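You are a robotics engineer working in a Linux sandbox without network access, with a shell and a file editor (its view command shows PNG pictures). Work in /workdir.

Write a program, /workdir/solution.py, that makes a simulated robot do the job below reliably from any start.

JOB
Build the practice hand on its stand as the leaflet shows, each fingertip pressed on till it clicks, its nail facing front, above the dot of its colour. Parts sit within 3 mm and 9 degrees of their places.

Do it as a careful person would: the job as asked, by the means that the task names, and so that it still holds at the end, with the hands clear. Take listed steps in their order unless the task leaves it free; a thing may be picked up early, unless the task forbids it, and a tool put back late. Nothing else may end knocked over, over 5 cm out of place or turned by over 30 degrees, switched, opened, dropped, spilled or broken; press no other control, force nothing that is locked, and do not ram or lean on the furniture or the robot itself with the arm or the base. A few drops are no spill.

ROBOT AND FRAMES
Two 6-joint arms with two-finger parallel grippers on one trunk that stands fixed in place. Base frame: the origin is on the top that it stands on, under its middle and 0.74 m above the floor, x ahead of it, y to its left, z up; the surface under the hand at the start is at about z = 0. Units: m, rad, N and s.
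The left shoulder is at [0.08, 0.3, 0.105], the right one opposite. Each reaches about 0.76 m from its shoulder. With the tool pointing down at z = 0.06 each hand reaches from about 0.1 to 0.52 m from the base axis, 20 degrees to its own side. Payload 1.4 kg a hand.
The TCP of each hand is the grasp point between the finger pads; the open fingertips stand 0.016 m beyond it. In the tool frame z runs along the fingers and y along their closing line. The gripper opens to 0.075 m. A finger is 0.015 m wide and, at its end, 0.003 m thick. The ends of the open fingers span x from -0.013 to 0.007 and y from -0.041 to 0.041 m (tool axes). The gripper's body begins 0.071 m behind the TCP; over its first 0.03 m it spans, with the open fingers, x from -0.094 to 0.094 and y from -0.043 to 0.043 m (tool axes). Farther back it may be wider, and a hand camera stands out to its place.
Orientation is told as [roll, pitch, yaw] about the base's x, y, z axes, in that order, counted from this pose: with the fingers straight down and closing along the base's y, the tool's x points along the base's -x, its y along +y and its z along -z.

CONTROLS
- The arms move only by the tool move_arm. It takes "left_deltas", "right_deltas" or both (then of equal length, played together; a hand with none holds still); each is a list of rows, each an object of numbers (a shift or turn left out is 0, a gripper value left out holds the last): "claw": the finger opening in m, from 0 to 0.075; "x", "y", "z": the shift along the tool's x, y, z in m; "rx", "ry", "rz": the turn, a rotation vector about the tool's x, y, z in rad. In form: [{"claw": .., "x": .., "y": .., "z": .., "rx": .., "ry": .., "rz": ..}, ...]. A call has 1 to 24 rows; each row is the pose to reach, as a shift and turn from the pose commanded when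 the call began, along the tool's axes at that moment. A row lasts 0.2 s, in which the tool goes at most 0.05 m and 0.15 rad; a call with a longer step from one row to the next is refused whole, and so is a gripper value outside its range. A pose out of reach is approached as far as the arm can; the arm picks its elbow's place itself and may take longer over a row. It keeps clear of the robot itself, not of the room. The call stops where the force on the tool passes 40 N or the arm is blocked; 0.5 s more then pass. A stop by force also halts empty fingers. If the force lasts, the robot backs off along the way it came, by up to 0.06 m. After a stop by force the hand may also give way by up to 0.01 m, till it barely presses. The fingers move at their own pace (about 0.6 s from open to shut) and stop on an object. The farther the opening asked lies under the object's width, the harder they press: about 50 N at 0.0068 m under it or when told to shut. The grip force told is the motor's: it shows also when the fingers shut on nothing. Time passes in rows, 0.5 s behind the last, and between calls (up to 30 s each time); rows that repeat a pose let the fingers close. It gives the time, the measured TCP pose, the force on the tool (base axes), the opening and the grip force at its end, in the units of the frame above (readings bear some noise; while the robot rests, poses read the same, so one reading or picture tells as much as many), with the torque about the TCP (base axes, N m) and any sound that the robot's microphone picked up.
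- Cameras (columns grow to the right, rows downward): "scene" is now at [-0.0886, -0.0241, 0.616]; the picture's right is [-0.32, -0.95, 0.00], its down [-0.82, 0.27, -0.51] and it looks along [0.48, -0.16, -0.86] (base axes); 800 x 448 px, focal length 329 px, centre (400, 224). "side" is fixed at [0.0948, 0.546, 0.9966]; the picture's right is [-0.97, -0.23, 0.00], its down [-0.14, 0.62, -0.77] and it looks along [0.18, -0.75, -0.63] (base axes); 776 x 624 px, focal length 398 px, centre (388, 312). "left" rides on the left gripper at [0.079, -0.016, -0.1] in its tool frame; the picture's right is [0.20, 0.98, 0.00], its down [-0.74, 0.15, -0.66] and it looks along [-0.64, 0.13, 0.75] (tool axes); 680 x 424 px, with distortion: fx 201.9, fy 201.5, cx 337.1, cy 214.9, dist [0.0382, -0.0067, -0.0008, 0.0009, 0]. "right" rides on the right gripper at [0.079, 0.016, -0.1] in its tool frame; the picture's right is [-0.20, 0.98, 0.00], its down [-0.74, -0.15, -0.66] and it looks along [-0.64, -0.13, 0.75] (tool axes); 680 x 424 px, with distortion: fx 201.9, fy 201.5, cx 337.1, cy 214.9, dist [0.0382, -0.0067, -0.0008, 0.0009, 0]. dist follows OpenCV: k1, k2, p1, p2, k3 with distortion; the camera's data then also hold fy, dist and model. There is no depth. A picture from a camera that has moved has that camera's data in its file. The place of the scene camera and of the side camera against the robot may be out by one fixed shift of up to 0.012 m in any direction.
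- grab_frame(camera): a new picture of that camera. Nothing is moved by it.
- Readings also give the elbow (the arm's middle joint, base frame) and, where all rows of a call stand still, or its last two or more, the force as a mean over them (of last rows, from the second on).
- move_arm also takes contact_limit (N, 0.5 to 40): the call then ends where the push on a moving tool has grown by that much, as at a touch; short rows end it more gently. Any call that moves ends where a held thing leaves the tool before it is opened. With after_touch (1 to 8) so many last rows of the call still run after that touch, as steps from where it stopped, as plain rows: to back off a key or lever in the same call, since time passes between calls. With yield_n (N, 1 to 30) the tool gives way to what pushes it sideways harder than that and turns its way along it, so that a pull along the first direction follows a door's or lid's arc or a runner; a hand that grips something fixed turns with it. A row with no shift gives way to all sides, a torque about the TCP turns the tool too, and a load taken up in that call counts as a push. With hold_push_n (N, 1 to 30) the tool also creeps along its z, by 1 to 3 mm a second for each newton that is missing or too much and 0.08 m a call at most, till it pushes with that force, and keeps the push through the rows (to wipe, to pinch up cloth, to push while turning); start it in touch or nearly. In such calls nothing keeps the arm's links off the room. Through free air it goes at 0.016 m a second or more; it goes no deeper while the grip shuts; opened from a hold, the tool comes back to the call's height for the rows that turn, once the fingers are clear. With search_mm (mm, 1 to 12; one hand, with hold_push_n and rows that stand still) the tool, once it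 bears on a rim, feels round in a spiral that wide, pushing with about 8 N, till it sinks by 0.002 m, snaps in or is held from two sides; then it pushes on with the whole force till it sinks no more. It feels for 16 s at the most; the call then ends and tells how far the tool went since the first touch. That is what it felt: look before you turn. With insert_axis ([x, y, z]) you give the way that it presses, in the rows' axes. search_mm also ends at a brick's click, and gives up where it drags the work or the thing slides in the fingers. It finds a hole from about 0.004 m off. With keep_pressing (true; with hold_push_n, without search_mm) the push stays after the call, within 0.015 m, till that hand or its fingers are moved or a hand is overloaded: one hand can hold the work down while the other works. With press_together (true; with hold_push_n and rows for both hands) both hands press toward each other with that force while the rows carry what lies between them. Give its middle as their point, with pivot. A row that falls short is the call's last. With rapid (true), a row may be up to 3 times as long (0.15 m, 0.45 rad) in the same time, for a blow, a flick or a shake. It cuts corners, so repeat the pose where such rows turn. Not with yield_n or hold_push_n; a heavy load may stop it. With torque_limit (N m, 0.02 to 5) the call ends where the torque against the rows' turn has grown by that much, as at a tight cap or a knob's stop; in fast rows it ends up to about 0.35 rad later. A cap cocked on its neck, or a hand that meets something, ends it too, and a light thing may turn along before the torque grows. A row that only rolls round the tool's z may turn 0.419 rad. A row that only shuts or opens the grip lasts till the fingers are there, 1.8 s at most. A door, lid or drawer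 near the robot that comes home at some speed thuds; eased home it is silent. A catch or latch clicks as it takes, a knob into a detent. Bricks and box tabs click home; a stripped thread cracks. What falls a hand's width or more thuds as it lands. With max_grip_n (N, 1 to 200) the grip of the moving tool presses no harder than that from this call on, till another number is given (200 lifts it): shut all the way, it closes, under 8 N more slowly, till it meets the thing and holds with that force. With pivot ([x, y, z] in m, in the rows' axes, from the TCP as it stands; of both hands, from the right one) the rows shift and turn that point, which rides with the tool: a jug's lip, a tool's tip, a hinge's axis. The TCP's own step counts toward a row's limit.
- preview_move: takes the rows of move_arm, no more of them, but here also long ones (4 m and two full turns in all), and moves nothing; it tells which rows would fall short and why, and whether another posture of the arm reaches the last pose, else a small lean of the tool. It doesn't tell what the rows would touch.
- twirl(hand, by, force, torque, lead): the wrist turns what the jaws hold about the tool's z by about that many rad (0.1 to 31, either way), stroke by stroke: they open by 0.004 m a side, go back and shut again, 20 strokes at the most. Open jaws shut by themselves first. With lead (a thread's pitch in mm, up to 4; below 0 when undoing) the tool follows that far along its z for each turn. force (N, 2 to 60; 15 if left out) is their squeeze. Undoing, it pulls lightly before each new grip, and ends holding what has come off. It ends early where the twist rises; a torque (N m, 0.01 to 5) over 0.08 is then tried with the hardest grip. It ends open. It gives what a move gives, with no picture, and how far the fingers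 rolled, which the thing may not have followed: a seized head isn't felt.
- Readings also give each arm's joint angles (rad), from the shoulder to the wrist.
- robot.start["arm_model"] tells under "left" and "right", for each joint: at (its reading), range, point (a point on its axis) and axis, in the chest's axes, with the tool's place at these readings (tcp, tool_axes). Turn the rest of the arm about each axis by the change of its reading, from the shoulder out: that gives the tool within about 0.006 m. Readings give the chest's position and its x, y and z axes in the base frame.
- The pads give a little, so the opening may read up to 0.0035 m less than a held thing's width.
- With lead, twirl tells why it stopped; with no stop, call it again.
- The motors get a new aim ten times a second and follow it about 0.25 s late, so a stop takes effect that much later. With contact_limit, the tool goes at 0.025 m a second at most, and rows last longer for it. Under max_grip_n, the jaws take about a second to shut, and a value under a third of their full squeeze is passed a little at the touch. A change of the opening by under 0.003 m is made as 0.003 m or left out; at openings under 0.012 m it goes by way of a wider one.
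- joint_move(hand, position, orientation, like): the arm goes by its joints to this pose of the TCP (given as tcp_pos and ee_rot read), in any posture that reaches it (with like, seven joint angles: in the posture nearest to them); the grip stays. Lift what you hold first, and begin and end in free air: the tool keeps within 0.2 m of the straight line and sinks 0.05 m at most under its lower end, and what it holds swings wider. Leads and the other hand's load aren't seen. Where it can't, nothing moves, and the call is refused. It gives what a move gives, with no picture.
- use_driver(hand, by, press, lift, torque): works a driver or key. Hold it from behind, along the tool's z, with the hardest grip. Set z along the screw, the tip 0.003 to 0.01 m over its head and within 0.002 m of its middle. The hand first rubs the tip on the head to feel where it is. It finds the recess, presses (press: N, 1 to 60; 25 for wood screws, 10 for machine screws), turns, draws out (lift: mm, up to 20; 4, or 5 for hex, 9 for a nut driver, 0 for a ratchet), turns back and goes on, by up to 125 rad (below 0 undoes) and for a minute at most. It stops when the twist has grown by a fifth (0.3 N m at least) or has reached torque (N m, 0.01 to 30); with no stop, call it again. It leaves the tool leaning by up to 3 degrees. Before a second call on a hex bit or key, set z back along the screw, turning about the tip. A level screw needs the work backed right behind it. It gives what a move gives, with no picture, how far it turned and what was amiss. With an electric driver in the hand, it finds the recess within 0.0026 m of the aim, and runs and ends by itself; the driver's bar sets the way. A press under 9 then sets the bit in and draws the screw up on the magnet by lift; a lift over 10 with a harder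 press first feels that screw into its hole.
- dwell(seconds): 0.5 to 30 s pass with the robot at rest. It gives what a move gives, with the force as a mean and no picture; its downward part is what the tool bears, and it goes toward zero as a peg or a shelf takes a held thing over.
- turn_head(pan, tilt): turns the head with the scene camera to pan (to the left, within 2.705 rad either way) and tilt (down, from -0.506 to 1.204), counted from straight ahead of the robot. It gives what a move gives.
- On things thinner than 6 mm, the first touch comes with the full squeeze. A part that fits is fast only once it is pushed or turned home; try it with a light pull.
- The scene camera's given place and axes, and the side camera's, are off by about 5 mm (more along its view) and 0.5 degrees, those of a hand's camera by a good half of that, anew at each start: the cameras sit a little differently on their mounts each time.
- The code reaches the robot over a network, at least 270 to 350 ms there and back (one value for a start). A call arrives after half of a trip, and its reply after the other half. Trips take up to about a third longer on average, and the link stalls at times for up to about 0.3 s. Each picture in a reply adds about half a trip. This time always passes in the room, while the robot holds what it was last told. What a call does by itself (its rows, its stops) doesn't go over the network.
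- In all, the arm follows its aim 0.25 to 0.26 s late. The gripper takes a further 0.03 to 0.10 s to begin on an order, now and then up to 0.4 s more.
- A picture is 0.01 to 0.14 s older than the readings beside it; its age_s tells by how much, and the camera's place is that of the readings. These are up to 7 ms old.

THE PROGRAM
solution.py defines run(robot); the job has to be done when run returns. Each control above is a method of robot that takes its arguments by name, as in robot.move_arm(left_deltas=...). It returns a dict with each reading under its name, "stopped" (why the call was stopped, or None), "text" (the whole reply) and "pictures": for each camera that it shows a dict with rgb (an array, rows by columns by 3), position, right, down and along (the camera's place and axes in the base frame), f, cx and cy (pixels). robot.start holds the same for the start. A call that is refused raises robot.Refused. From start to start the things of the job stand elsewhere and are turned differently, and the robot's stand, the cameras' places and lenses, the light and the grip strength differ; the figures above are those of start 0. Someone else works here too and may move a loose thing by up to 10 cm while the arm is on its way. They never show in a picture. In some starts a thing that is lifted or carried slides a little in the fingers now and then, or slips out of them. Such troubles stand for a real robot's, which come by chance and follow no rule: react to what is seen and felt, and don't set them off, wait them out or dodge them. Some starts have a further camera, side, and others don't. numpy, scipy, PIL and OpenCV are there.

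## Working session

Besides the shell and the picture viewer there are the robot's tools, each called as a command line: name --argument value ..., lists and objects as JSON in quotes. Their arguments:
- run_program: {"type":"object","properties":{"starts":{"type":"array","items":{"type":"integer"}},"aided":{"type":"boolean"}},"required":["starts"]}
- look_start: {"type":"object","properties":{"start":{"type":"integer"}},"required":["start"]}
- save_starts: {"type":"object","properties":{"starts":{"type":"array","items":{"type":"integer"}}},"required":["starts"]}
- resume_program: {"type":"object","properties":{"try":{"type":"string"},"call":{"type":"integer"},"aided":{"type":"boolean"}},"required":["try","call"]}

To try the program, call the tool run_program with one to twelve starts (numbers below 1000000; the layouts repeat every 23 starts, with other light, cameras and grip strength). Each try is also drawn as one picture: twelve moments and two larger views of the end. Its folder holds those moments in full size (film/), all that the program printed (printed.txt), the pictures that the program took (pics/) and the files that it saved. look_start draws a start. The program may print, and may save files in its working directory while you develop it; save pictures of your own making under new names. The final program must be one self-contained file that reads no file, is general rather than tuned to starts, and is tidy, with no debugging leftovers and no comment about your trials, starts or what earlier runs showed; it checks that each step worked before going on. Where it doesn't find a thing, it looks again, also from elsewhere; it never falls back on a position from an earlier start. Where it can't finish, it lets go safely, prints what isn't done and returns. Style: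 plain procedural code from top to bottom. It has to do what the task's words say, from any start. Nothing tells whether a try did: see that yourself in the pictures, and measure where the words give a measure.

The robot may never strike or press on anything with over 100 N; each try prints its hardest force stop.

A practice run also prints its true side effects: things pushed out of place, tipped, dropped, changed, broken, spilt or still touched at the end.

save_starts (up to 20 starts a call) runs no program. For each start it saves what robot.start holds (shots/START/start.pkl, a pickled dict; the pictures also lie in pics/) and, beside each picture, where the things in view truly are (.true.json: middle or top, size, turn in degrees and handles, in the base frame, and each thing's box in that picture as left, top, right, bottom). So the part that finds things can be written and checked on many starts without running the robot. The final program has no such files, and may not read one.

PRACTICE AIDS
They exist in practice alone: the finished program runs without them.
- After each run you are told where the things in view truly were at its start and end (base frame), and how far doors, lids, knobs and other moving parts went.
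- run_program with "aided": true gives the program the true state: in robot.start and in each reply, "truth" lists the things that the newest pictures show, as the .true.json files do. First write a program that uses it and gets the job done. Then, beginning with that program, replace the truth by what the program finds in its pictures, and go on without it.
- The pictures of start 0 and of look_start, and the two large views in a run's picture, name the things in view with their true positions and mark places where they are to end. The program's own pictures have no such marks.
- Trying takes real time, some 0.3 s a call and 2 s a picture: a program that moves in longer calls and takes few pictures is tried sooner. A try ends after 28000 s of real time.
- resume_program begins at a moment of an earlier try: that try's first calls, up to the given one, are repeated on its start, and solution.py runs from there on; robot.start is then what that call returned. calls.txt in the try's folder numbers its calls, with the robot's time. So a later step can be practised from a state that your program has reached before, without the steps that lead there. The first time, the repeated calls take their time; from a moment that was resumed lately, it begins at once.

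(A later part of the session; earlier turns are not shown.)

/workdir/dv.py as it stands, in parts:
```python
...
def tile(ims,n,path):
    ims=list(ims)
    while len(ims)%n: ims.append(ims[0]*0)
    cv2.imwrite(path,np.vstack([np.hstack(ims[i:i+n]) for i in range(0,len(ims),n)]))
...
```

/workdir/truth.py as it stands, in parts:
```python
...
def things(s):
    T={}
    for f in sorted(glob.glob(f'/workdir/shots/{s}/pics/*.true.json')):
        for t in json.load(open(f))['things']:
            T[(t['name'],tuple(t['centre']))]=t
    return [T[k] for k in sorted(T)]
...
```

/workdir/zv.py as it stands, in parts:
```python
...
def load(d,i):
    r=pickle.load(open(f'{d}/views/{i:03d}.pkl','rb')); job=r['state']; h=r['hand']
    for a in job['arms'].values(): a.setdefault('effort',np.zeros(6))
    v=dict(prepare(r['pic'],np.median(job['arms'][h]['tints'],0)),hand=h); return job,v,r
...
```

```bash
cd /workdir; cat src/g_room.py src/h_move.py src/i_plan.py
```

```text
# ---------------------------------------------------------------- keeping clear of things

def jaw_balls():
    balls = []
    for z in (16, 12, 8, 3, -2, -8, -14, -21, -29, -38, -47, -56, -65):
        back, front, thin, thick = (np.interp(z, JAW[:, 0], JAW[:, k]) for k in range(1, 5))
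        for t in np.linspace(0, 1, int((front - back) / (5 if z > -15 else 11)) + 2):
            balls += [(back + t * (front - back), y, z, 0) for y in (0, thin + t * (thick - thin))]
    return np.array(balls) * MM


def string_of_balls(a, b, count):
    return np.linspace(a, b, count) * MM


JAW_BALLS = jaw_balls()
BODY_BALLS = np.vstack([string_of_balls((x, -44, -79, 12), (x, 44, -79, 12), 6) for x in (-86, -66, -46, -26, -6)]
                       + [string_of_balls((-44, 0, -110, 34), (-44, 0, -185, 34), 4), string_of_balls((-88, -25, -98, 13), (-88, 25, -98, 13), 3)])
CAMERA_BALLS = string_of_balls((-15, 0, -135, 8), (65, 16, -120, 8), 6), string_of_balls((88, 17, -113, 24), (0, 0, 0, 0), 1)
LINK_BALLS = {1: string_of_balls((0, 0, 0, 55), (0, 0, 264, 48), 7),
              2: np.vstack([string_of_balls((-55, 0, 20, 42), (-60, 0, 245, 38), 7)]),
              3: string_of_balls((-15, 0, 74, 34), (-80, 0, 74, 34), 3)}


def gripper_balls(hand, gap):
    """Balls (x, y, z, radius) that cover the gripper, in the tool's axes."""
    jaw = JAW_BALLS + [0, gap / 2, 0, 0]
    return np.vstack([jaw, jaw * [1, -1, 1, 1], BODY_BALLS, np.vstack(CAMERA_BALLS) * [1, -SIDE[hand], 1, 1]])


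def balls_at(T, balls):
    places = balls[:, :3] @ np.swapaxes(T[..., :3, :3], -1, -2) + T[..., None, :3, 3]
    return np.concatenate([places, np.broadcast_to(balls[:, 3:], places.shape[:-1] + (1,))], -1)


def arm_balls(foot, q):
    frames = link_frames(foot, q)
    return np.concatenate([balls_at(frames[k], balls) for k, balls in LINK_BALLS.items()], -2)


def distance(lofts, points):
    """How far points lie outside the lofts; below zero inside."""
    nearest = np.full(len(points), np.inf)
    x, y, z = points.T
    for rows in lofts:
        a, b, r, x0, y0 = (np.interp(z, rows[:, 0], rows[:, k]) if np.ptp(rows[:, k]) else rows[0, k] for k in range(1, 6))
        u, v = abs(x - x0) - a + r, abs(y - y0) - b + r
        side = np.hypot(np.maximum(u, 0), np.maximum(v, 0)) + np.minimum(np.maximum(u, v), 0) - r
        end = np.maximum(rows[0, 0] - z, z - rows[-1, 0])
        nearest = np.minimum(nearest, np.hypot(np.maximum(side, 0), np.maximum(end, 0)) + np.minimum(np.maximum(side, end), 0))
    return nearest


def obstacle(shape, T, margin=0.0):
    return dict(lofts=shape['lofts'], middle=carry(T, shape['centre']), radius=shape['radius'], back=inverse(T), margin=margin)


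def clearance(obstacles, balls, enough=0.03):
    """For each set of balls (sets, balls, 4) the least room to the obstacles, up to what is enough."""
    room = np.full(len(balls), enough)
    middle = balls[..., :3].mean(1)
    radius = (norm(balls[..., :3] - middle[:, None]) + balls[..., 3]).max(1)
    for thing in obstacles:
        reach = thing['radius'] + thing['margin'] + enough
        near = np.flatnonzero(norm(middle - thing['middle']) < radius + reach)
        row, column = np.nonzero(((balls[near, :, :3] - thing['middle']) ** 2).sum(-1) < (balls[near, :, 3] + reach) ** 2)
        if len(row):
            close = balls[near[row], column]
            np.minimum.at(room, near[row], distance(thing['lofts'], carry(thing['back'], close[:, :3])) - close[:, 3] - thing['margin'])
    return room


def post(x, y, low, high, radius):
    """An upright cylinder as an obstacle."""
    half = (high - low) / 2
    lofts = [loft([(-half, radius, radius, radius), (half, radius, radius, radius)])]
    return obstacle(dict(lofts=lofts, centre=np.zeros(3), radius=np.hypot(half, radius)), shift(x, y, low + half))


def rides_on(job, name, carrier):
    while name not in (carrier, None, *HANDS):
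        name = job['things'][name]['on']
    return name == carrier


def surroundings(job, hand, without=()):
    """What an arm has to keep clear of."""
    other = HANDS[1 - HANDS.index(hand)]
    things = [obstacle(SHAPES[name], where(job, name)) for name in known(job) if name not in without and not rides_on(job, name, hand)]
    balls = [arm_balls(foot_of(job, other), joints_of(job, other)), balls_at(where(job, other), OTHER_HAND)]
    robot = [post(x, y, z - r, z + r, r) for x, y, z, r in np.vstack(balls)] + [post(0.06, 0.3 * SIDE[other], 0, 0.1, 0.06)]
    return things + robot + job['room'] + CAMERA_POLE


def load_balls(name, held):
    """Points on a part that has pose `held` in the tool's axes."""
    bulk = SHAPES[name]['bulk']
    _, keep = np.unique(np.rint(bulk / 0.005), axis=0, return_index=True)
    return np.c_[carry(held, bulk[keep]), np.zeros(len(keep))]


def room_for(job, hand, q, balls, obstacles, enough=0.03):
    """The room that the arm, and the balls that ride on its tool, have at joint angles q (n, 6); -1 out of range."""
    room, read = np.full(len(q), -1.0), q - misreading(job['arms'][hand])
    fine = np.flatnonzero(np.all((read > LOWEST + 0.03) & (read < HIGHEST - 0.03), 1))
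    foot, own_foot = foot_of(job, hand), [post(0.06, 0.3 * SIDE[hand], 0, 0.1, 0.06)]
    for k in range(0, len(fine), 200):
        rows = fine[k:k + 200]
        links, tool = arm_balls(foot, q[rows]), forward(foot, q[rows])
        bulky = balls_at(tool, OTHER_HAND)[:, :, None]
        itself = (norm(bulky[..., :3] - links[:, None, :7, :3]) - bulky[..., 3] - links[:, None, :7, 3]).min((1, 2))
        placed = balls_at(tool, balls)
        above_table = np.minimum(*[(b[..., 2] - b[..., 3]).min(1) for b in (placed, links)])
        room[rows] = np.min([clearance(obstacles + own_foot, placed, enough), clearance(obstacles, links, enough), itself + 0.02, above_table], 0)
    return room


OTHER_HAND = np.array([(0, 0, -5, 45), (-40, 0, -60, 70), (-44, 0, -150, 45), (85, 0, -113, 40), (25, 0, -128, 25)]) * MM
CAMERA_POLE = [post(0, 0, 0, 0.03, 0.05)] + [post(-0.22 * z, 0, z, z + 0.1, 0.04) for z in np.arange(0, 0.6, 0.1)]


# ---------------------------------------------------------------- moving
# A joint stays behind its aim by its friction, so each aim is set ahead by the lag last seen in that direction.

PLAY = np.array([8, 19, 18, 21, 21, 13]) * 0.001
STICKING = 0.0025
ROW_KEYS = ('x', 'y', 'z', 'rx', 'ry', 'rz')
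JOINT_SETS = [np.flatnonzero(k >> np.arange(6) & 1) for k in range(64)]


def require(condition, trouble):
    if not condition:
        raise RuntimeError(trouble)


def take_aim(job, hand):
    """Set the arm's aim to where the arm is, so that it is known again."""
    reading, arm = job['reading'], job['arms'][hand]
    arm.update(aim=arm['read'], effort=np.zeros(6))
    note(job, job['robot'].joint_move(hand=hand, position=list(reading[hand + '_tcp_pos']), orientation=list(reading[hand + '_ee_rot'])))


def send(job, hand, aims, claw=None, stride=1.0, **options):
    """Take the arm's aim through these joint angles, with rows added where a step is too long for one."""
    arm, steps = job['arms'][hand], []
    require(np.isfinite(aims).all(), 'a pose is out of reach')
    aims = [arm['aim'], *np.clip(aims, LOWEST + 0.004, HIGHEST - 0.004)]
    for a, b in zip(aims, aims[1:]):
        step = offset(forward(FOOT[hand], a), forward(FOOT[hand], b))
        count = int(max(norm(step[:3]) / 0.042, norm(step[3:]) / 0.13, abs(b - a).max() / 0.25) / stride) + 1
        steps += list(np.linspace(a, b, count + 1)[1:])
    for k in range(0, len(steps), 24):
        now = forward(FOOT[hand], arm['aim'])
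        rows = [dict(zip(ROW_KEYS, offset(now, T).tolist())) for T in forward(FOOT[hand], np.array(steps[k:k + 24]))]
        rows = rows if claw is None else [dict(row, claw=float(np.clip(claw, 0, 0.075))) for row in rows]
        note(job, job['robot'].move_arm(**{hand + '_deltas': rows}, **options))
        arm['aim'], stopped = steps[k:k + 24][-1], job['reading']['stopped']
        job['clicks'] += any(sound in job['reading']['text'] for sound in ('click', 'snap'))
        if stopped:
            take_aim(job, hand)
        require(not stopped, f'the move was stopped ({stopped})')


def lag_of(arm, way):
    """The lead that joints need to go their way (1 or -1), or to rest midway (0)."""
    return arm['lag'].mean(0) + way * np.diff(arm['lag'], axis=0)[0] / 2


def follow(job, hand, path, claw=None, stride=1.0):
    """Take the links through these angles and leave them at rest."""
    arm, path = job['arms'][hand], np.array(path)
    require(np.isfinite(path).all(), 'a pose is out of reach')
    last, going, way, aims = joints_of(job, hand), np.zeros(6), arm['way'], []
    for q, read in zip(path, path - misreading(arm) - sag(path)):
        moving = (abs(q - last) > 0.0008) | (np.sign(q - last) == going)
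        going, last = np.where(moving, np.sign(q - last), going), np.where(moving, q, last)
        way = np.where(going == 0, way, going)
        aims.append(read + BACKLASH * way + lag_of(arm, going))
    wanted = aims[-1] - lag_of(arm, going)
    arm.update(way=way, effort=np.zeros(6))
    send(job, hand, aims + aims[-1:] * 2 + [wanted + lag_of(arm, 0)], claw, stride)
    short = np.clip(wanted - arm['read'], -0.008, 0.008)
    arm['lag'] += 0.4 * short * np.array([going < 0, going > 0])
    arm['lag'] = np.clip(arm['lag'], PLAY * [[-2.0], [0.1]], PLAY * [[-0.1], [2.0]])


def straight(job, hand, T, step=0.006):
    """Joint angles that take the tool from where it is to T in a straight line."""
    now = where(job, hand)
    way, about = T[:3, 3] - now[:3, 3], offset(now, T)[3:]
    count = int(max(norm(way) / step, norm(about) / (6 * step))) + 1
    return backward(foot_of(job, hand), np.array([pose(now[:3, :3] @ turn(about * t), now[:3, 3] + way * t) for t in np.arange(1, count + 1) / count]))


def trim(job, hand, riding, goal, allowed, times=4):
    """Bring a pose that rides on the tool to the goal by turning few joints, since each one stops a little off."""
    for _ in range(times):
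        q, T = joints_of(job, hand), where(job, hand) @ riding
        error, slopes = offset(T, goal) / allowed, joint_slopes(foot_of(job, hand), q, T) / allowed[:, None]
        best, least = np.zeros(6), error @ error - 1
        for joints in JOINT_SETS[1:]:
            change = np.zeros(6)
            change[joints] = np.linalg.lstsq(slopes[:, joints], error, rcond=None)[0]
            left = norm(error - slopes @ change) ** 2 + ((0.7 * STICKING * slopes[:, joints]) ** 2).sum() + (norm(change) / 0.05) ** 2
            if left < least:
                best, least = change, left
        if not best.any():
            return
        follow(job, hand, [q + best])


def bear(job, hand, riding, steps):
    """Push with a point that rides on the tool: each step is a pose for it and a force and torque in its axes."""
    arm, foot, aims = job['arms'][hand], foot_of(job, hand), []
    for T, wrench in steps:
        q, above = backward(foot, np.array([T, T @ shift(0, 0, 0.004)]) @ inverse(riding))
        require(np.isfinite([q, above]).all(), 'a pose is out of reach')
        arm.update(effort=joint_slopes(foot, q, T).T @ wrench, way=np.sign(q - above))
        aims.append(q - misreading(arm) - sag(q, arm['effort']) + BACKLASH * arm['way'] + lag_of(arm, np.clip((q - above) / 0.003, -1, 1)) + arm['effort'] / STIFFNESS)
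    send(job, hand, aims)


def relax(job, hand):
    """Stop pushing, and leave the links where they are."""
    arm = job['arms'][hand]
    read = arm['read'] + arm['sag'] - sag(arm['read'])
    arm['effort'] = np.zeros(6)
    send(job, hand, [read + lag_of(arm, 0)] * 2)


# ---------------------------------------------------------------- finding ways

FREE = 0.022
JOINT_REACH = np.array([0.45, 0.45, 0.4, 0.27, 0.2, 0.14])


def carried_balls(job, hand, gap):
    held = job['arms'][hand]['holds']
    balls = gripper_balls(hand, gap)
    return balls if held is None else np.vstack([balls, load_balls(held, job['things'][held]['pose'])])


def between(a, b, step=0.012):
    return np.linspace(a, b, int(norm((b - a) * JOINT_REACH) / step) + 2)


def way_out(job, hand, q, gap):
    """The straight way (joint angles, from q on) that leads best from a tight spot into free air."""
    foot, balls, obstacles = foot_of(job, hand), carried_balls(job, hand, gap), surroundings(job, hand)
    T, steps = forward(foot, q), np.arange(0, 0.125, 0.007)
    inward = unit((foot[:3, 3] - T[:3, 3]) * [1, 1, 0])
    best, most = q[None], -np.inf
    for way in (-T[:3, 2], EZ - T[:3, 2], EZ, EZ + inward, EZ - inward, EZ - T[:3, 2] - T[:3, 0], EZ - T[:3, 2] + T[:3, 0]):
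        chain = backward(foot, np.array([moved(T, d * unit(way)) for d in steps]))
        room = room_for(job, hand, chain, balls, obstacles, FREE)
        worst = np.minimum.accumulate(room)
        gain = np.where(worst >= min(0.5 * room[0], room[0] - 0.001), room + 3 * (worst - room[0]) - 0.04 * steps, -np.inf)
        if gain.max() > most + 0.002:
            best, most = chain[:gain.argmax() + 1], gain.max()
        if most > FREE - 0.004:
            break
    return best


def find_way(job, hand, start, goal, gap):
    """Corners (joint angles) of a free way from start to goal; None if none is found."""
    foot, random = foot_of(job, hand), job['random']
    balls, obstacles = carried_balls(job, hand, gap), surroundings(job, hand)
    misread = misreading(job['arms'][hand])
    ends = np.clip([start, goal], LOWEST + misread + 0.031, HIGHEST + misread - 0.031)
    slack = room_for(job, hand, ends, balls, obstacles)
    slack = np.minimum(0.7 * slack, slack - 0.001)

    def is_free(q):
        need = (slack + 0.12 * norm((q[:, None] - ends) * JOINT_REACH)).min(1)
        return room_for(job, hand, q, balls, obstacles) >= np.minimum(need, 0.027)

    if is_free(between(*ends)).all():
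        return list(ends)
    nodes = [backward(foot, np.array([moved(T, d * way) for T in forward(foot, ends) for way in (EZ, -T[:3, 2]) for d in (0.03, 0.06, 0.12)]))]
    for count in (150, 500):
        share = random.uniform(-0.3, 1.3, (count, 1)).clip(0, 1)
        nodes.append(ends[0] + share * (goal - ends[0]) + random.uniform(0.15, 1, (count, 1)) * random.normal([0, -0.2, -0.2, -0.2, 0, 0], 0.45, (count, 6)))
        q = np.vstack(nodes)
        q = q[~np.isnan(q).any(1)]
        q = np.vstack([ends, q[is_free(q)]])
        length, checked = norm((q[:, None] - q) * JOINT_REACH) ** 1.2 + 0.04, set()
        for _ in range(count):
            cost, before = dijkstra(length, indices=0, return_predecessors=True)
            if np.isinf(cost[1]):
                break
            chain = [1]
            while chain[0] != 0:
                chain.insert(0, before[chain[0]])
            for a, b in zip(chain, chain[1:]):
                if (a, b) not in checked and not is_free(between(q[a], q[b])).all():
                    length[a, b] = length[b, a] = 0
                    break
                checked.add((a, b))
            else:
                return list(q[chain])
    return None


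def get_clear(job, hand):
    """Leave a tight spot."""
    chain = way_out(job, hand, joints_of(job, hand), job['arms'][hand]['gap'])
    if len(chain) > 1:
        follow(job, hand, chain[1:])


def travel(job, hand, goal, claw=None):
    """Take the arm to the goal (joint angles) through free air."""
    get_clear(job, hand)
    corners = find_way(job, hand, joints_of(job, hand), goal, max(job['arms'][hand]['gap'], claw or 0))
    require(corners is not None, 'there is no free way')
    follow(job, hand, [q for a, b in zip(corners, corners[1:]) for q in [*between(a, b, 0.045)[1:], b]], claw)


# ---------------------------------------------------------------- choosing grips

def half_width(name, z, around):
    """Half the width of a part's body at height z (mm), along a line turned from front-to-back."""
    rows = SHAPES[name]['lofts'][0] / MM
    a, b, r = (np.interp(z, rows[:, 0], rows[:, k]) for k in (1, 2, 3))
    return (a - r) * abs(np.sin(around * DEG)) + (b - r) * abs(np.cos(around * DEG)) + r


def grip_spots(name):
    """Where a part can be held: height (mm), turn of the closing line from front-to-back (degrees), depth in the jaws (mm), cost."""
    if name == 'wrist':
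        return [(z, around, depth, around / 90) for z in (32, 22) for around in (0, 90) for depth in (1, 8)]
    if name == 'palm':
        return [(z, 0, depth, cost) for z, cost in ((68, 0), (52, 0.1), (36, 0.4)) for depth in (1, 8)]
    if name in FINGERS:
        spots = [(FINGERS[name][0] - 7, 9, 0.3), (FINGERS[name][0] - 13, 6, 0.1), (0.6 * FINGERS[name][0], 2, 0)]
    else:
        spots = [(11, 7, 0), (14, 10, 0.2)]
    return [(z, around, depth, cost + 0.5 * abs(np.sin(2 * around * DEG))) for z, depth, cost in spots for around in range(-75, 91, 15)]


def grips_on(name):
    """Tool poses in a part's axes that hold it, with the width between the jaws and a cost for each."""
    tools, widths, costs = [], [], []
    for z, around, depth, cost in grip_spots(name):
        for half_turn in (0, 180):
            for tilt in (*range(-120, -20, 10), *range(-20, 61, 5), *range(70, 121, 10)):
                tools.append(shift(0, 0, z * MM) @ spin(EZ, (around + half_turn) * DEG) @ spin(EY, -tilt * DEG)
                             @ pose(POINTING_DOWN) @ shift((0.5 + 0.2 * depth) * MM, 0, -depth * MM))
                widths.append(round(4 * half_width(name, z, around)) / 2 * MM)
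                costs.append(cost + ((tilt - 10) / 60) ** 2)
    grips = dict(tool=np.array(tools), width=np.array(widths), cost=np.array(costs))
    fits = np.zeros(len(tools), bool)
    for width in np.unique(widths):
        balls = balls_at(grips['tool'][grips['width'] == width], gripper_balls('left', width + 0.008))
        fits[grips['width'] == width] = clearance([obstacle(SHAPES[name], np.eye(4))], balls, 0.01) > 0.0015
    return {key: value[fits] for key, value in grips.items()}


BACK_OFF = 0.022


def peg_length(name):
    return abs((STUD if name in TIPS else PEG if name in FINGERS else PALM_TENON if name == 'palm' else WRIST_TENON)[2]) * MM


def grip_room(job, hand, grips, at, way_out, slack, obstacles):
    """The room that each grip leaves with the part at pose `at`: coming with open jaws, and leaving with it along way_out."""
    foot, tools = foot_of(job, hand), at @ grips['tool']
    stages = [(tools, slack), (tools @ shift(0, 0, -BACK_OFF), slack), (shift(*way_out) @ tools, -0.001), (tools @ shift(0, 0, -BACK_OFF / 2), slack)]
    angles = [backward(foot, T) for T, _ in stages]
    read = np.array(angles) - misreading(job['arms'][hand])
    ease = np.minimum(read - LOWEST, HIGHEST - read).min((0, 2))
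    room = np.where(ease > 0.04, 0.012, -1.0)
    for q, (_, opening) in zip(angles, stages):
        for width in np.unique(grips['width']):
            rows = np.flatnonzero((room > 0) & (grips['width'] == width))
            room[rows] = np.minimum(room[rows], room_for(job, hand, q[rows], gripper_balls(hand, width + 2 * opening), obstacles, 0.012))
    return room, np.nan_to_num(ease), angles[0]
```

```bash
cd /workdir; cat src/j_find.py src/k_hands.py dv.py truth.py zv.py cv.py
```

```text
# ---------------------------------------------------------------- finding things

PARKED = {hand: np.array([0.9 * SIDE[hand], -0.45, 1.35, 1.2, 0, 0]) for hand in HANDS}
SURVEYS = {hand: [np.array([swivel * SIDE[hand], -0.1, 1.3, 1.5, 0.55 * side * SIDE[hand], -1.95 * side * SIDE[hand]])
                  for swivel, side in ((1.3, 1), (0.6, 1), (-0.1, 1), (-0.75, 1), (-0.5, -1), (0.4, -1))] for hand in HANDS}


def rise(job, hand):
    """Lift the tool straight up, to above everything on the table."""
    now, q = where(job, hand), joints_of(job, hand)
    across = turn(EZ * q[0])[:, 1]
    height = np.linspace(0, max(0.34 - now[2, 3], 0), 12)[1:]
    follow(job, hand, backward(foot_of(job, hand), np.array([pose(turn(-across * 3.6 * h) @ now[:3, :3], now[:3, 3] + h * EZ) for h in height])))


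def swing_to(job, hand, goal):
    """Go from one high posture to another, with the jaws kept up on the way."""
    path = between(joints_of(job, hand), goal, 0.04)[1:]
    path[:-1, 3] = np.minimum(path[:-1, 3], 1.1 + 0.25 * abs(path[:-1, 5]))
    follow(job, hand, path)


def viewpoint(job, hand, target, distance, side):
    """Joint angles that show the target to the hand's camera from about that side (a unit vector); None if there are none."""
    random, count = job['random'], 1200
    back = unit(side + random.normal(0, 0.15, (count, 3)))
    ray = unit(np.c_[random.uniform(-0.5, 0.5, count), random.uniform(-0.55, 0, count), np.ones(count)])

    def axes(z, other):
        x = unit(np.cross(other, z))
        return np.stack([x, np.cross(z, x), z], -1)

    cameras = np.tile(np.eye(4), (count, 1, 1))
    cameras[:, :3, :3] = axes(-back, random.normal(size=(count, 3))) @ axes(ray, EY).transpose(0, 2, 1)
    cameras[:, :3, 3] = target + distance * back
    q = backward(foot_of(job, hand), cameras @ inverse(mount_of(job, hand)))
    room = room_for(job, hand, q, carried_balls(job, hand, job['arms'][hand]['gap']), surroundings(job, hand))
    cost = 2 * norm(back - side) + norm((q - joints_of(job, hand)) * JOINT_REACH) + 0.5 * norm(ray - unit(EZ - 0.25 * EY))
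    return q[np.where(room > FREE, cost, np.inf).argmin()] if (room > FREE).any() else None


# ---------------------------------------------------------------- taking a part and putting it in its place

IN_SOCKET = doubt(0.3, 1.5, tilt=0.9, height=0.25)


def in_tool_axes(job, hand, name, spread):
    """Let a held part have moved in the jaws, by a spread given along the tool's axes at the TCP."""
    at, change = job['things'][name]['at'], swing(where(job, hand), where(job, name))
    job['cov'][at, at] += change @ np.diag(spread ** 2) @ change.T


def grasp(job, hand, name, grip):
    """Close the jaws on a part and lift it out of its socket."""
    arm, claw = job['arms'][hand], min(grip['width'] + 2 * grip['slack'], 0.075)

    def tool(back):
        return where(job, name) @ grip['tool'] @ shift(0, 0, -back)

    travel(job, hand, way_out(job, hand, backward(foot_of(job, hand), tool(BACK_OFF)), claw)[-1], claw)
    look(job, hand)
    follow(job, hand, straight(job, hand, tool(BACK_OFF), 0.008))
    look(job, hand)
    trim(job, hand, np.eye(4), tool(BACK_OFF), np.array([1.5, 0.7, 3, 25, 25, 25]) * MM, 2)
    follow(job, hand, straight(job, hand, tool(0)))
    look(job, hand)
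    trim(job, hand, np.eye(4), tool(0), np.array([0.9, 0.6, 1.2, 15, 20, 20]) * MM, 3)
    send(job, hand, [arm['aim']], claw=0, max_grip_n=7)
    send(job, hand, [arm['aim']] * 2, claw=0, max_grip_n=200)
    require(abs(arm['gap'] - grip['width']) < 0.005, 'the jaws did not close on it')
    hand_over(job, name, hand)
    arm['holds'] = name
    in_tool_axes(job, hand, name, np.array([0.4, 1.0, 0.4, 25, 15, 25]) * MM)
    look(job, hand)
    up = peg_length(name) + 0.008
    follow(job, hand, straight(job, hand, moved(where(job, hand), up * EZ), 0.003))
    in_tool_axes(job, hand, name, np.array([0.3, 0.3, 0.3, 10, 15, 10]) * MM)
    look(job, hand)


def lead_of(name):
    """The pose of the end with which a part goes on or in, in the part's axes."""
    return shift(0, 0, 0 if name in TIPS else -peg_length(name))


def misfit(job, name, on, seat):
    """How far a part's leading end is from where it ends up, in the seat's axes."""
    return offset(where(job, on) @ seat @ lead_of(name), where(job, name) @ lead_of(name))


def land(job, hand, name, on, seat, aside):
    """Hover over a socket and lower the part into its mouth by the shoulder alone, which leaves the other joints still."""
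    depth, foot = peg_length(name), foot_of(job, hand)
    for height in (0.003, 0.002):
        look(job, hand)
        goal = where(job, on) @ seat @ lead_of(name) @ shift(*aside, depth + height)
        sinking = joint_slopes(foot, joints_of(job, hand), goal)[:, 1]
        sinking = sinking / -sinking[2]
        riding = job['things'][name]['pose'] @ lead_of(name)
        trim(job, hand, riding, nudged(goal, -(height + 0.001) * sinking * [1, 1, 0, 1, 1, 1]), np.array([0.35, 0.35, 1.0, 12, 12, 20]) * MM)
    q = joints_of(job, hand)
    turn_by = (misfit(job, name, on, seat)[2] - depth + 0.004) / -joint_slopes(foot, q, goal)[2, 1]
    follow(job, hand, [q + np.eye(6)[1] * turn_by * share for share in (0.5, 1)])


def push(job, hand, name, on, seat, steps):
    """Push a held part along its seat's axis: each step is a height, a downward force, two sideways forces and a twist."""
    end = where(job, on) @ seat @ lead_of(name)
    bear(job, hand, job['things'][name]['pose'] @ lead_of(name),
         [(end @ shift(0, 0, height), np.array([x, y, -down, 0, 0, twist])) for height, down, x, y, twist in steps])
    return misfit(job, name, on, seat)


def slide_home(job, hand, name, on, seat):
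    """Ease a part from the mouth of its socket down to its seat, wiggling where it catches; gives the height left."""
    now, wiggles = misfit(job, name, on, seat), [1.5, 2.5, 3.5, 5]
    while now[2] > 0.0012 and norm(now[:2]) < 0.004:
        before, low = now[2], max(now[2] - 0.005, -0.002)
        now = push(job, hand, name, on, seat, [((before + low) / 2, 1, 0, 0, 0)] + [(low, 2, 0, 0, 0)] * 2)
        if now[2] > max(0.0012, before - 0.0012):
            if not wiggles:
                break
            force, low = wiggles.pop(0), now[2] - 0.003
            rounds = np.repeat([0, 180, 90, 270, 45, 225, 135, 315], 2) * DEG
            now = push(job, hand, name, on, seat, [(low, 3, force * np.cos(t), force * np.sin(t), 0.1 * force * np.sin(2 * t + 1)) for t in rounds] + [(low, 3, 0, 0, 0)] * 2)
    return now[2]


def insert(job, hand, name, on, seat):
    """Put the held part on its seat."""
    depth = peg_length(name)

    def tool(height):
        return where(job, on) @ seat @ shift(0, 0, height) @ inverse(job['things'][name]['pose'])

    travel(job, hand, way_out(job, hand, backward(foot_of(job, hand), tool(depth + 0.008)), job['arms'][hand]['gap'])[-1])
    in_tool_axes(job, hand, name, np.array([0.2, 0.1, 0.2, 4, 6, 4]) * MM)
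    look(job, hand)
    for attempt in range(12):
        follow(job, hand, straight(job, hand, tool(depth + 0.005)))
        aside = 0.0006 * np.sqrt(max(attempt - 1, 0)) * np.array([np.cos(2.4 * attempt), np.sin(2.4 * attempt)])
        land(job, hand, name, on, seat, aside)
        if misfit(job, name, on, seat)[2] < depth - 0.0015 and slide_home(job, hand, name, on, seat) < 0.0012:
            return
        relax(job, hand)
        shake(job, on)
    require(False, 'it does not go in')


def let_go(job, hand, name, on, seat, grip):
    """Open the jaws and back away."""
    arm = job['arms'][hand]
    relax(job, hand)
    send(job, hand, [arm['aim']] * 2, claw=max(grip['width'], arm['gap']) + 2 * grip['leeway'])
    arm['holds'] = None
    put(job, name, on, seat, IN_SOCKET)
    shake(job, on)
    follow(job, hand, straight(job, hand, where(job, hand) @ shift(0, 0, -BACK_OFF), 0.005))
    look(job, hand)
"dev loader: execs src pieces + drawing helpers"
import glob,pickle,sys,time,json,os
for _f in sorted(glob.glob('/workdir/src/*.py')): exec(compile(open(_f).read(),_f,'exec'))
np.set_printoptions(precision=3,suppress=True,linewidth=220)
def draw(view,lines,z=2,crop=None,txt=None):
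    im=(np.clip(view['rgb'][:,:,::-1]*.85,0,1)**.8*255).astype(np.uint8)
    x0=y0=0
    if crop is not None:
        x0,y0,w,h=[int(c) for c in crop]; x0=int(np.clip(x0,0,im.shape[1]-w)); y0=int(np.clip(y0,0,im.shape[0]-h)); im=im[y0:y0+h,x0:x0+w]
    im=cv2.resize(im,None,fx=z,fy=z,interpolation=cv2.INTER_CUBIC)
    for l in (lines.values() if isinstance(lines,dict) else lines):
        for i,uv in enumerate(l['uv']):
            c=(0,220,0) if 'weight' not in l or l['weight'][i]>.2 else (0,0,255)
            p=((uv-[x0,y0]+0.5)*z-0.5)
            if z>=2.5: cv2.circle(im,(int(p[0]*16),int(p[1]*16)),12,c,-1,cv2.LINE_AA,4)
            else: cv2.circle(im,(int(round(p[0])),int(round(p[1]))),0,c,-1)
    if txt is not None: cv2.putText(im,str(txt),(5,20),0,0.55,(0,0,255),2)
    return im
def tile(ims,n,path):
    ims=list(ims)
    while len(ims)%n: ims.append(ims[0]*0)
    cv2.imwrite(path,np.vstack([np.hstack(ims[i:i+n]) for i in range(0,len(ims),n)]))
TN={'hand stand':'stand','practice little finger':'little finger','practice finger':'finger','practice long finger':'long finger','practice thumb':'thumb','wrist piece':'wrist','palm piece':'palm','finger holder':'finger holder','palm holder':'palm holder',**{c+' fingertip':c+' tip' for c in('red','pink','yellow','teal','blue')}}
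def true_poses(things):
    "upright things only are right"
    out={}
    for t in things:
        n=TN.get(t['name'])
        if n is None: continue
        c=np.array(t['centre']); R=turn(EZ*t['yaw']*DEG)
        z=PLATES[n]*MM if n in PLATES else t['foot_top_z'][0]+(0 if n in TIPS else .016 if n=='wrist' else .02 if n=='palm' else .014)
        T=pose(R,[c[0],c[1],z])
        if n=='palm': T=T@shift(-0.0135,0,0)
        if n=='finger': out.setdefault('_f',[]).append(T)
        elif t['tilt']<12: out[n]=T
    if 'finger holder' in out:
        for T in out.get('_f',[]): out['index finger' if (inverse(out['finger holder'])@T)[0,3]>0 else 'ring finger']=T
    out.pop('_f',0)
    return out
def seed_truth(job,things,spread=1.):
    TP=true_poses(things)
    for n in PLATES:
        if n in TP: put(job,n,None,TP[n],doubt(spread,spread/2,0.05,0.1))
    for n,T in TP.items():
        if n in PLATES: continue
        on,S=STORES[n]
        if on not in TP: continue
        if norm((TP[on]@S)[:3,3]-T[:3,3])<.004: put(job,n,on,S,doubt(.4,1.5,.7,.2))
        else: put(job,n,None,T,doubt(1.5,3,5 if n=='wrist' else 1,1))
import json,glob,pickle
def things(s):
    T={}
    for f in sorted(glob.glob(f'/workdir/shots/{s}/pics/*.true.json')):
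        for t in json.load(open(f))['things']:
            T[(t['name'],tuple(t['centre']))]=t
    return [T[k] for k in sorted(T)]
def start(s): return pickle.load(open(f'/workdir/shots/{s}/start.pkl','rb'))
"zv.py run id [id..] : zoom with the stored (post-fit) state, no refit"
exec(open('/workdir/dv.py').read())
def load(d,i):
    r=pickle.load(open(f'{d}/views/{i:03d}.pkl','rb')); job=r['state']; h=r['hand']
    for a in job['arms'].values(): a.setdefault('effort',np.zeros(6))
    v=dict(prepare(r['pic'],np.median(job['arms'][h]['tints'],0)),hand=h); return job,v,r
def lines_of(job,v,sp=2.):
    pl=scene_in_camera(job,v['hand']); return [outline(v,pl,k,sp) for k in range(len(known(job)))]
if __name__=='__main__':
    d=sys.argv[1]; crop=eval(sys.argv[2]); ims=[]
    for i in sys.argv[3:]:
        job,v,r=load(d,int(i)); ims.append(draw(v,lines_of(job,v,3),crop[4],crop[:4],i+' '+r['tag']))
    tile(ims,min(len(ims),max(1,1700//ims[0].shape[1])),'v/t.jpg')
"cv.py run 'name,(x,y,z),halfsize_mm' ids : crops around a point of a thing; o flag = overlay"
exec(open('/workdir/zv.py').read().split("if __name__")[0])
def crop_at(job,v,name,at,half,size=420,overlay=True,txt=''):
    T=inverse(where(job,v['hand'])@mount_of(job,v['hand']))@where(job,name); p=carry(T,np.array(at)*MM); uv=pixels(v,p); r=half*MM/p[2]*v['f'][0]
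    z=size/(2*r); M=np.array([[z,0,size/2-.5-z*uv[0]],[0,z,size/2-.5-z*uv[1]]])
    im=cv2.warpAffine((np.clip(v['rgb'][:,:,::-1]*.85,0,1)**.8*255).astype(np.uint8),M,(size,size),flags=cv2.INTER_CUBIC)
    if overlay:
        for l in lines_of(job,v,max(.7,9/z)):
            for q in l['uv']@M[:,:2].T+M[:,2]: cv2.circle(im,(int(q[0]*16),int(q[1]*16)),14,(0,220,0),-1,cv2.LINE_AA,4)
    cv2.putText(im,'%s %.0fmm'%(txt,p[2]*1e3),(5,18),0,.5,(0,0,255),1); return im
if __name__=='__main__':
    d=sys.argv[1]; ims=[]; ov=True; size=420
    for a in sys.argv[2:]:
        if a in('o','n'): ov=a=='o'
        elif a[0]=='s': size=int(a[1:])
        elif a[0]=='r': d=a
        elif not a.isdigit(): spec=eval(a)
        else:
            job,v,r=load(d,int(a)); ims.append(crop_at(job,v,*spec,size=size,overlay=ov,txt=a+' '+r['tag']))
    tile(ims,min(len(ims),1700//size),'v/t.jpg')
```

```bash
cd /workdir; python - <<'E'
import re
s=open('truth.py').read()
s=s.replace("def things(s):\n    T={}\n","def things(s):\n    T={}; s=43 if s==20 else s\n")
open('truth.py','w').write(s)
E
ls shots; python -c "
import truth
for t in truth.things(0): print(t)
"; df -h /workdir | tail -1; du -sh runs
```

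```text
0
1
10
1000
11
12
13
14
15
16
17
18
19
2
20
21
22
23
24
26
3
31
4
43
46
5
50003
6
7
8
9
{'name': 'blue fingertip', 'centre': [0.274, -0.457, 0.034], 'size': [0.015, 0.015, 0.036], 'yaw': -100.0, 'tilt': 0, 'foot_top_z': [0.016, 0.053], 'box': [403, 334, 408, 343]}
{'name': 'finger holder', 'centre': [0.317, -0.504, 0.012], 'size': [0.2, 0.24, 0.023], 'yaw': -100.0, 'tilt': 0, 'foot_top_z': [0.0, 0.023], 'box': [356, 308, 435, 361]}
{'name': 'hand stand', 'centre': [0.213, -0.192, 0.012], 'size': [0.15, 0.11, 0.024], 'yaw': 91.0, 'tilt': 0, 'foot_top_z': [0.0, 0.024], 'box': [386, 381, 429, 430]}
{'name': 'palm holder', 'centre': [0.328, 0.108, 0.01], 'size': [0.2, 0.24, 0.02], 'yaw': -84.0, 'tilt': 0, 'foot_top_z': [0.0, 0.02], 'box': [285, 449, 392, 534]}
{'name': 'palm piece', 'centre': [0.377, 0.112, 0.055], 'size': [0.116, 0.034, 0.102], 'yaw': -84.0, 'tilt': 0, 'foot_top_z': [0.004, 0.106], 'box': [309, 454, 329, 479]}
{'name': 'pink fingertip', 'centre': [0.261, -0.534, 0.034], 'size': [0.016, 0.016, 0.036], 'yaw': -100.0, 'tilt': 0, 'foot_top_z': [0.016, 0.053]}
{'name': 'practice finger', 'centre': [0.353, -0.589, 0.041], 'size': [0.018, 0.017, 0.073], 'yaw': -100.0, 'tilt': 0, 'foot_top_z': [0.004, 0.077], 'box': [390, 302, 394, 316]}
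{'name': 'practice finger', 'centre': [0.38, -0.436, 0.041], 'size': [0.018, 0.017, 0.073], 'yaw': -100.0, 'tilt': 0, 'foot_top_z': [0.004, 0.077], 'box': [372, 327, 377, 342]}
{'name': 'practice little finger', 'centre': [0.367, -0.513, 0.033], 'size': [0.016, 0.015, 0.057], 'yaw': -100.0, 'tilt': 0, 'foot_top_z': [0.004, 0.061], 'box': [382, 318, 386, 329]}
{'name': 'practice long finger', 'centre': [0.36, -0.551, 0.047], 'size': [0.018, 0.017, 0.085], 'yaw': -100.0, 'tilt': 0, 'foot_top_z': [0.004, 0.089], 'box': [386, 305, 390, 322]}
{'name': 'practice thumb', 'centre': [0.406, -0.368, 0.027], 'size': [0.021, 0.02, 0.053], 'yaw': 156.0, 'tilt': 0, 'foot_top_z': [0.0, 0.053], 'box': [360, 345, 366, 357]}
{'name': 'purple t-shirt', 'centre': [0.449, -0.806, 0.046], 'corners': [[0.544, -0.908, 0.015], [0.529, -0.711, 0.005], [0.403, -0.689, 0.01], [0.361, -0.892, 0.068]], 'top_z': 0.141, 'own_corners': [[0.547, -0.849, 0.002], [0.515, -0.83, 0.002], [0.545, -0.767, 0.031], [0.544, -0.78, 0.004]], 'lies_open': 0.12, 'neck': [0.39, -0.785, 0.079], 'box': [356, 250, 409, 300]}
{'name': 'red fingertip', 'centre': [0.268, -0.496, 0.034], 'size': [0.019, 0.019, 0.036], 'yaw': -100.0, 'tilt': 0, 'foot_top_z': [0.016, 0.053], 'box': [407, 328, 412, 336]}
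{'name': 'teal fingertip', 'centre': [0.254, -0.572, 0.034], 'size': [0.016, 0.016, 0.036], 'yaw': -100.0, 'tilt': 0, 'foot_top_z': [0.016, 0.053], 'box': [414, 315, 419, 323]}
{'name': 'wrist piece', 'centre': [0.19, 0.1, 0.031], 'size': [0.06, 0.041, 0.058], 'yaw': -175.0, 'tilt': 8, 'foot_top_z': [-0.002, 0.064], 'box': [383, 484, 408, 509]}
{'name': 'yellow fingertip', 'centre': [0.281, -0.419, 0.034], 'size': [0.016, 0.016, 0.036], 'yaw': -100.0, 'tilt': 0, 'foot_top_z': [0.016, 0.053], 'box': [399, 341, 404, 350]}
/dev/vda        252G  3.1G   79G   4% /
1.5G	runs
```

View /workdir/start0/pics/000_scene.png

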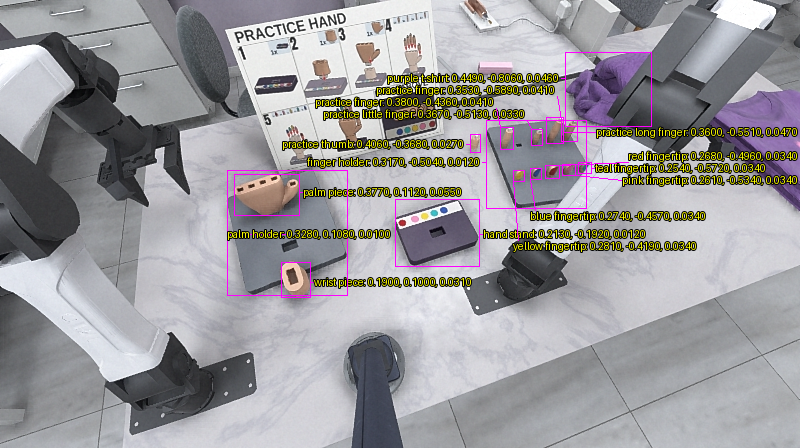

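run_program --starts '[0,2,1]'

```text
start 0: the program ran to its end; ended at 238 s after 87 calls; force stops 0; side effects: none; picture: runs/023_start0/film.png
truly, at the start (base frame, m): hand stand middle [0.213, -0.192, 0.012], turned 91.0 degrees; practice little finger middle [0.367, -0.513, 0.033], turned -100.0 degrees; wrist piece middle [0.19, 0.1, 0.031], turned -175.0 degrees; palm piece middle [0.377, 0.112, 0.055], turned -84.0 degrees; practice finger middle [0.38, -0.436, 0.041], turned -100.0 degrees; practice long finger middle [0.36, -0.551, 0.047], turned -100.0 degrees; practice finger middle [0.353, -0.589, 0.041], turned -100.0 degrees; practice thumb middle [0.406, -0.368, 0.027], turned 156.0 degrees; blue fingertip middle [0.274, -0.457, 0.034], turned -100.0 degrees; teal fingertip middle [0.254, -0.572, 0.034], turned -100.0 degrees; yellow fingertip middle [0.281, -0.419, 0.034], turned -100.0 degrees; pink fingertip middle [0.261, -0.534, 0.034], turned -100.0 degrees; red fingertip middle [0.268, -0.496, 0.034], turned -100.0 degrees; finger holder middle [0.317, -0.504, 0.012], turned -100.0 degrees; palm holder middle [0.328, 0.108, 0.01], turned -84.0 degrees; purple t-shirt middle [0.449, -0.806, 0.046], its own corners (two of the hem, then the upper outer ends) [[0.547, -0.849, 0.002], [0.515, -0.83, 0.002], [0.545, -0.767, 0.031], [0.544, -0.78, 0.004]], the middle of its top edge [0.39, -0.785, 0.079], 12% lying open
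truly, at the end (base frame, m): hand stand middle [0.213, -0.192, 0.012], turned 91.0 degrees; practice little finger middle [0.367, -0.513, 0.033], turned -100.0 degrees; wrist piece middle [0.19, 0.1, 0.031], turned -175.0 degrees; palm piece middle [0.377, 0.112, 0.055], turned -84.0 degrees; practice finger middle [0.38, -0.436, 0.041], turned -100.0 degrees; practice long finger middle [0.36, -0.551, 0.047], turned -100.0 degrees; practice finger middle [0.353, -0.589, 0.041], turned -100.0 degrees; practice thumb middle [0.406, -0.368, 0.027], turned 156.0 degrees; blue fingertip middle [0.274, -0.457, 0.034], turned -100.0 degrees; teal fingertip middle [0.254, -0.572, 0.034], turned -100.0 degrees; yellow fingertip middle [0.281, -0.419, 0.034], turned -100.0 degrees; pink fingertip middle [0.261, -0.534, 0.034], turned -100.0 degrees; red fingertip middle [0.268, -0.496, 0.034], turned -100.0 degrees; finger holder middle [0.317, -0.504, 0.012], turned -100.0 degrees

start 2: the program ran to its end; ended at 195 s after 68 calls; force stops 0; side effects: none; picture: runs/023_start2/film.png
truly, at the start (base frame, m): hand stand middle [0.395, -0.277, 0.012], turned 116.0 degrees; practice little finger middle [0.12, -0.127, 0.033], turned 135.0 degrees; wrist piece middle [0.685, -0.43, 0.033], turned 138.0 degrees; palm piece middle [0.614, -0.507, 0.055], turned 138.0 degrees; practice finger middle [0.175, -0.182, 0.041], turned 135.0 degrees; practice long finger middle [0.093, -0.1, 0.047], turned 135.0 degrees; practice finger middle [0.065, -0.072, 0.041], turned 135.0 degrees; practice thumb middle [0.018, -0.141, 0.027], turned 97.0 degrees; blue fingertip middle [0.219, -0.084, 0.034], turned 135.0 degrees; teal fingertip middle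 [0.136, -0.001, 0.034], turned 135.0 degrees; yellow fingertip middle [0.246, -0.111, 0.034], turned 135.0 degrees; pink fingertip middle [0.164, -0.029, 0.034], turned 135.0 degrees; red fingertip middle [0.191, -0.056, 0.034], turned 135.0 degrees; practice hand leaflet middle [0.283, -0.591, 0.133], turned 143.0 degrees; palm holder middle [0.648, -0.47, 0.01], turned 138.0 degrees; finger holder middle [0.156, -0.092, 0.012], turned 135.0 degrees
truly, at the end (base frame, m): hand stand middle [0.395, -0.277, 0.012], turned 116.0 degrees; practice little finger middle [0.12, -0.127, 0.033], turned 135.0 degrees; wrist piece middle [0.685, -0.43, 0.033], turned 138.0 degrees; palm piece middle [0.614, -0.507, 0.055], turned 138.0 degrees; practice finger middle [0.175, -0.182, 0.041], turned 135.0 degrees; practice long finger middle [0.093, -0.1, 0.047], turned 135.0 degrees; practice finger middle [0.065, -0.072, 0.041], turned 135.0 degrees; practice thumb middle [0.018, -0.141, 0.027], turned 97.0 degrees; blue fingertip middle [0.219, -0.084, 0.034], turned 135.0 degrees; teal fingertip middle [0.136, -0.001, 0.034], turned 135.0 degrees; yellow fingertip middle [0.246, -0.111, 0.034], turned 135.0 degrees; pink fingertip middle [0.164, -0.029, 0.034], turned 135.0 degrees; red fingertip middle [0.191, -0.056, 0.034], turned 135.0 degrees; practice hand leaflet middle [0.283, -0.591, 0.133], turned 143.0 degrees

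start 1: the program ran to its end; ended at 208 s after 75 calls; force stops 0; side effects: none; picture: runs/023_start1/film.png
truly, at the start (base frame, m): hand stand middle [0.139, 0.06, 0.012], turned 4.0 degrees; practice little finger middle [0.321, -0.217, 0.033], turned -87.0 degrees; wrist piece middle [0.228, 0.294, 0.033], turned -96.0 degrees; palm piece middle [0.333, 0.283, 0.055], turned -96.0 degrees; practice finger middle [0.316, -0.139, 0.041], turned -87.0 degrees; practice long finger middle [0.323, -0.256, 0.047], turned -87.0 degrees; practice finger middle [0.326, -0.295, 0.041], turned -87.0 degrees; practice thumb middle [0.201, -0.404, 0.01], turned 16.0 degrees; blue fingertip middle [0.218, -0.184, 0.034], turned -87.0 degrees; teal fingertip middle [0.225, -0.301, 0.034], turned -87.0 degrees; yellow fingertip middle [0.216, -0.145, 0.034], turned -87.0 degrees; pink fingertip middle [0.223, -0.262, 0.034], turned -87.0 degrees; red fingertip middle [0.221, -0.223, 0.034], turned -87.0 degrees; palm holder middle [0.283, 0.289, 0.01], turned -96.0 degrees; finger holder middle [0.271, -0.22, 0.012], turned -87.0 degrees; practice hand leaflet middle [0.525, 0.14, 0.133], turned -90.0 degrees
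truly, at the end (base frame, m): hand stand middle [0.139, 0.06, 0.012], turned 4.0 degrees; wrist piece middle [0.228, 0.294, 0.033], turned -96.0 degrees; palm piece middle [0.333, 0.283, 0.055], turned -96.0 degrees; practice long finger middle [0.323, -0.256, 0.047], turned -87.0 degrees; practice finger middle [0.326, -0.295, 0.041], turned -87.0 degrees; practice thumb middle [0.201, -0.404, 0.01], turned 16.0 degrees; blue fingertip middle [0.218, -0.184, 0.034], turned -87.0 degrees; teal fingertip middle [0.225, -0.301, 0.034], turned -87.0 degrees; yellow fingertip middle [0.216, -0.145, 0.034], turned -87.0 degrees; pink fingertip middle [0.223, -0.262, 0.034], turned -87.0 degrees; red fingertip middle [0.221, -0.223, 0.034], turned -87.0 degrees; purple t-shirt middle [0.399, -0.556, 0.046], its own corners (two of the hem, then the upper outer ends) [[0.497, -0.599, 0.002], [0.465, -0.58, 0.002], [0.495, -0.517, 0.031], [0.494, -0.53, 0.004]], the middle of its top edge [0.34, -0.535, 0.079], 12% lying open; palm holder middle [0.283, 0.289, 0.01], turned -96.0 degrees
```

```bash
cd /workdir; cat runs/023_start{0,2,1}/log.txt | cut -c1-200 | head -90; cat > svv.py <<'E'
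exec(open('/workdir/dv.py').read())
raw=pickle.load(open(sys.argv[1]+'/survey.pkl','rb'))
tile([cv2.resize(r['pic']['rgb'][:,:,::-1],None,fx=.62,fy=.62,interpolation=cv2.INTER_AREA) for r in raw],4,'v/t.jpg')
E
python svv.py runs/023_start2
```

```text
  look 1 survey palh 84 
  look 2 survey sta 87 palh 75 
  look 3 survey sta 85 palh 58 
  look 4 survey palh 94 
  look 5 palm palh 80 
close palm 0.22
  look 6 palm palh 44 
close palm 0.22
  look 7 palm sta 90 palh 57 
close palm 0.22
  look 8 palm sta 80 palh 74 
close palm 0.22
  look 9 wrist sta 91 finr 89 palh 65 yelw 75 
close wrist 0.27
  look 10 wrist sta 87 palh 67 
close wrist 0.22
  look 11 wrist sta 64 palh 57 
close wrist 0.22
  look 12 wrist palh 62 
close wrist 0.22
  look 13 survey sta 81 finr 91 palh 78 lonf 73 rinf 43 lite 60 redi 69 yelw 62 blut 62 
  look 14 survey sta 79 palh 80 
  look 15 survey sta 62 palh 65 
  look 16 survey finr 87 ind 63 lonf 70 rinf 63 lite 62 redi 56 pint 59 yelw 54 teat 60 blut 61 
  look 17 thumb finr 91 yelw 72 blut 54 
close thumb 0.14
  look 18 thumb sta 94 finr 69 palh 93 rinf 61 yelw 75 
close thumb 0.18
  look 19 thumb finr 88 rinf 62 
close thumb 0.18
  look 20 thumb finr 88 rinf 79 lite 65 redi 64 pint 59 yelw 77 teat 64 blut 50 
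close thumb 0.18
  look 1 survey sta 87 finr 76 palh 84 wri 76 ind 46 lonf 70 rinf 61 lite 58 redi 59 pint 60 yelw 58 teat 63 blut 61 
  look 2 survey sta 87 finr 77 wri 82 ind 58 lonf 70 lite 59 redi 56 pint 53 teat 50 blut 49 
  look 3 survey finr 85 ind 55 redi 61 pint 57 yelw 58 teat 59 blut 56 
  look 4 survey sta 86 palh 91 wri 80 
  look 5 palm palh 56 wri 86 
close palm 0.22
  look 6 palm palh 67 wri 35 
close palm 0.22
  look 7 palm sta 96 palh 76 wri 85 
close palm 0.22
  look 8 palm palh 62 wri 79 
close palm 0.22
  look 9 thumb sta 97 finr 72 ind 64 lonf 69 lite 59 redi 73 pint 71 blut 80 
close thumb 0.18
  look 10 thumb finr 55 ind 66 lonf 71 
close thumb 0.18
  look 11 thumb finr 59 ind 64 lonf 60 
close thumb 0.18
  look 12 thumb sta 31 finr 78 ind 72 lonf 62 rinf 69 lite 68 pint 61 yelw 67 
close thumb 0.18
  look 1 survey sta 90 palh 62 
  look 2 survey sta 88 finr 86 palh 24 wri 76 lonf 81 rinf 63 lite 64 redi 65 pint 63 yelw 68 blut 65 
  look 3 survey sta 85 finr 93 ind 61 lonf 71 rinf 70 lite 62 redi 61 pint 58 yelw 57 teat 55 blut 56 
  look 4 survey palh 71 wri 72 
  look 5 palm sta 85 palh 75 wri 84 
close palm 0.22
  look 6 palm palh 72 wri 85 
close palm 0.22
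  look 7 palm sta 91 finr 91 palh 53 wri 83 lonf 68 rinf 65 lite 51 redi 51 yelw 72 
close palm 0.22
  look 8 palm sta 60 finr 95 palh 50 wri 88 yelw 45 
close palm 0.22
  look 9 survey finr 81 lonf 59 rinf 65 lite 61 redi 59 pint 77 yelw 63 blut 66 
  look 10 survey sta 88 finr 90 palh 82 wri 80 ind 58 lonf 51 rinf 34 lite 50 
  look 11 survey sta 81 palh 81 wri 82 rinf 73 yelw 52 blut 52 
  look 12 survey finr 80 ind 36 rinf 65 lite 50 teat 73 
  look 13 thumb finr 96 redi 62 pint 65 teat 69 
close thumb 0.18
  look 14 thumb finr 79 ind 80 lonf 70 rinf 74 lite 56 redi 79 pint 73 yelw 85 teat 83 blut 57 
close thumb 0.18
  look 15 thumb finr 65 ind 64 lonf 78 rinf 73 lite 61 redi 83 pint 68 yelw 78 teat 44 blut 80 
close thumb 0.22
  look 16 thumb  
close thumb 0.18
```

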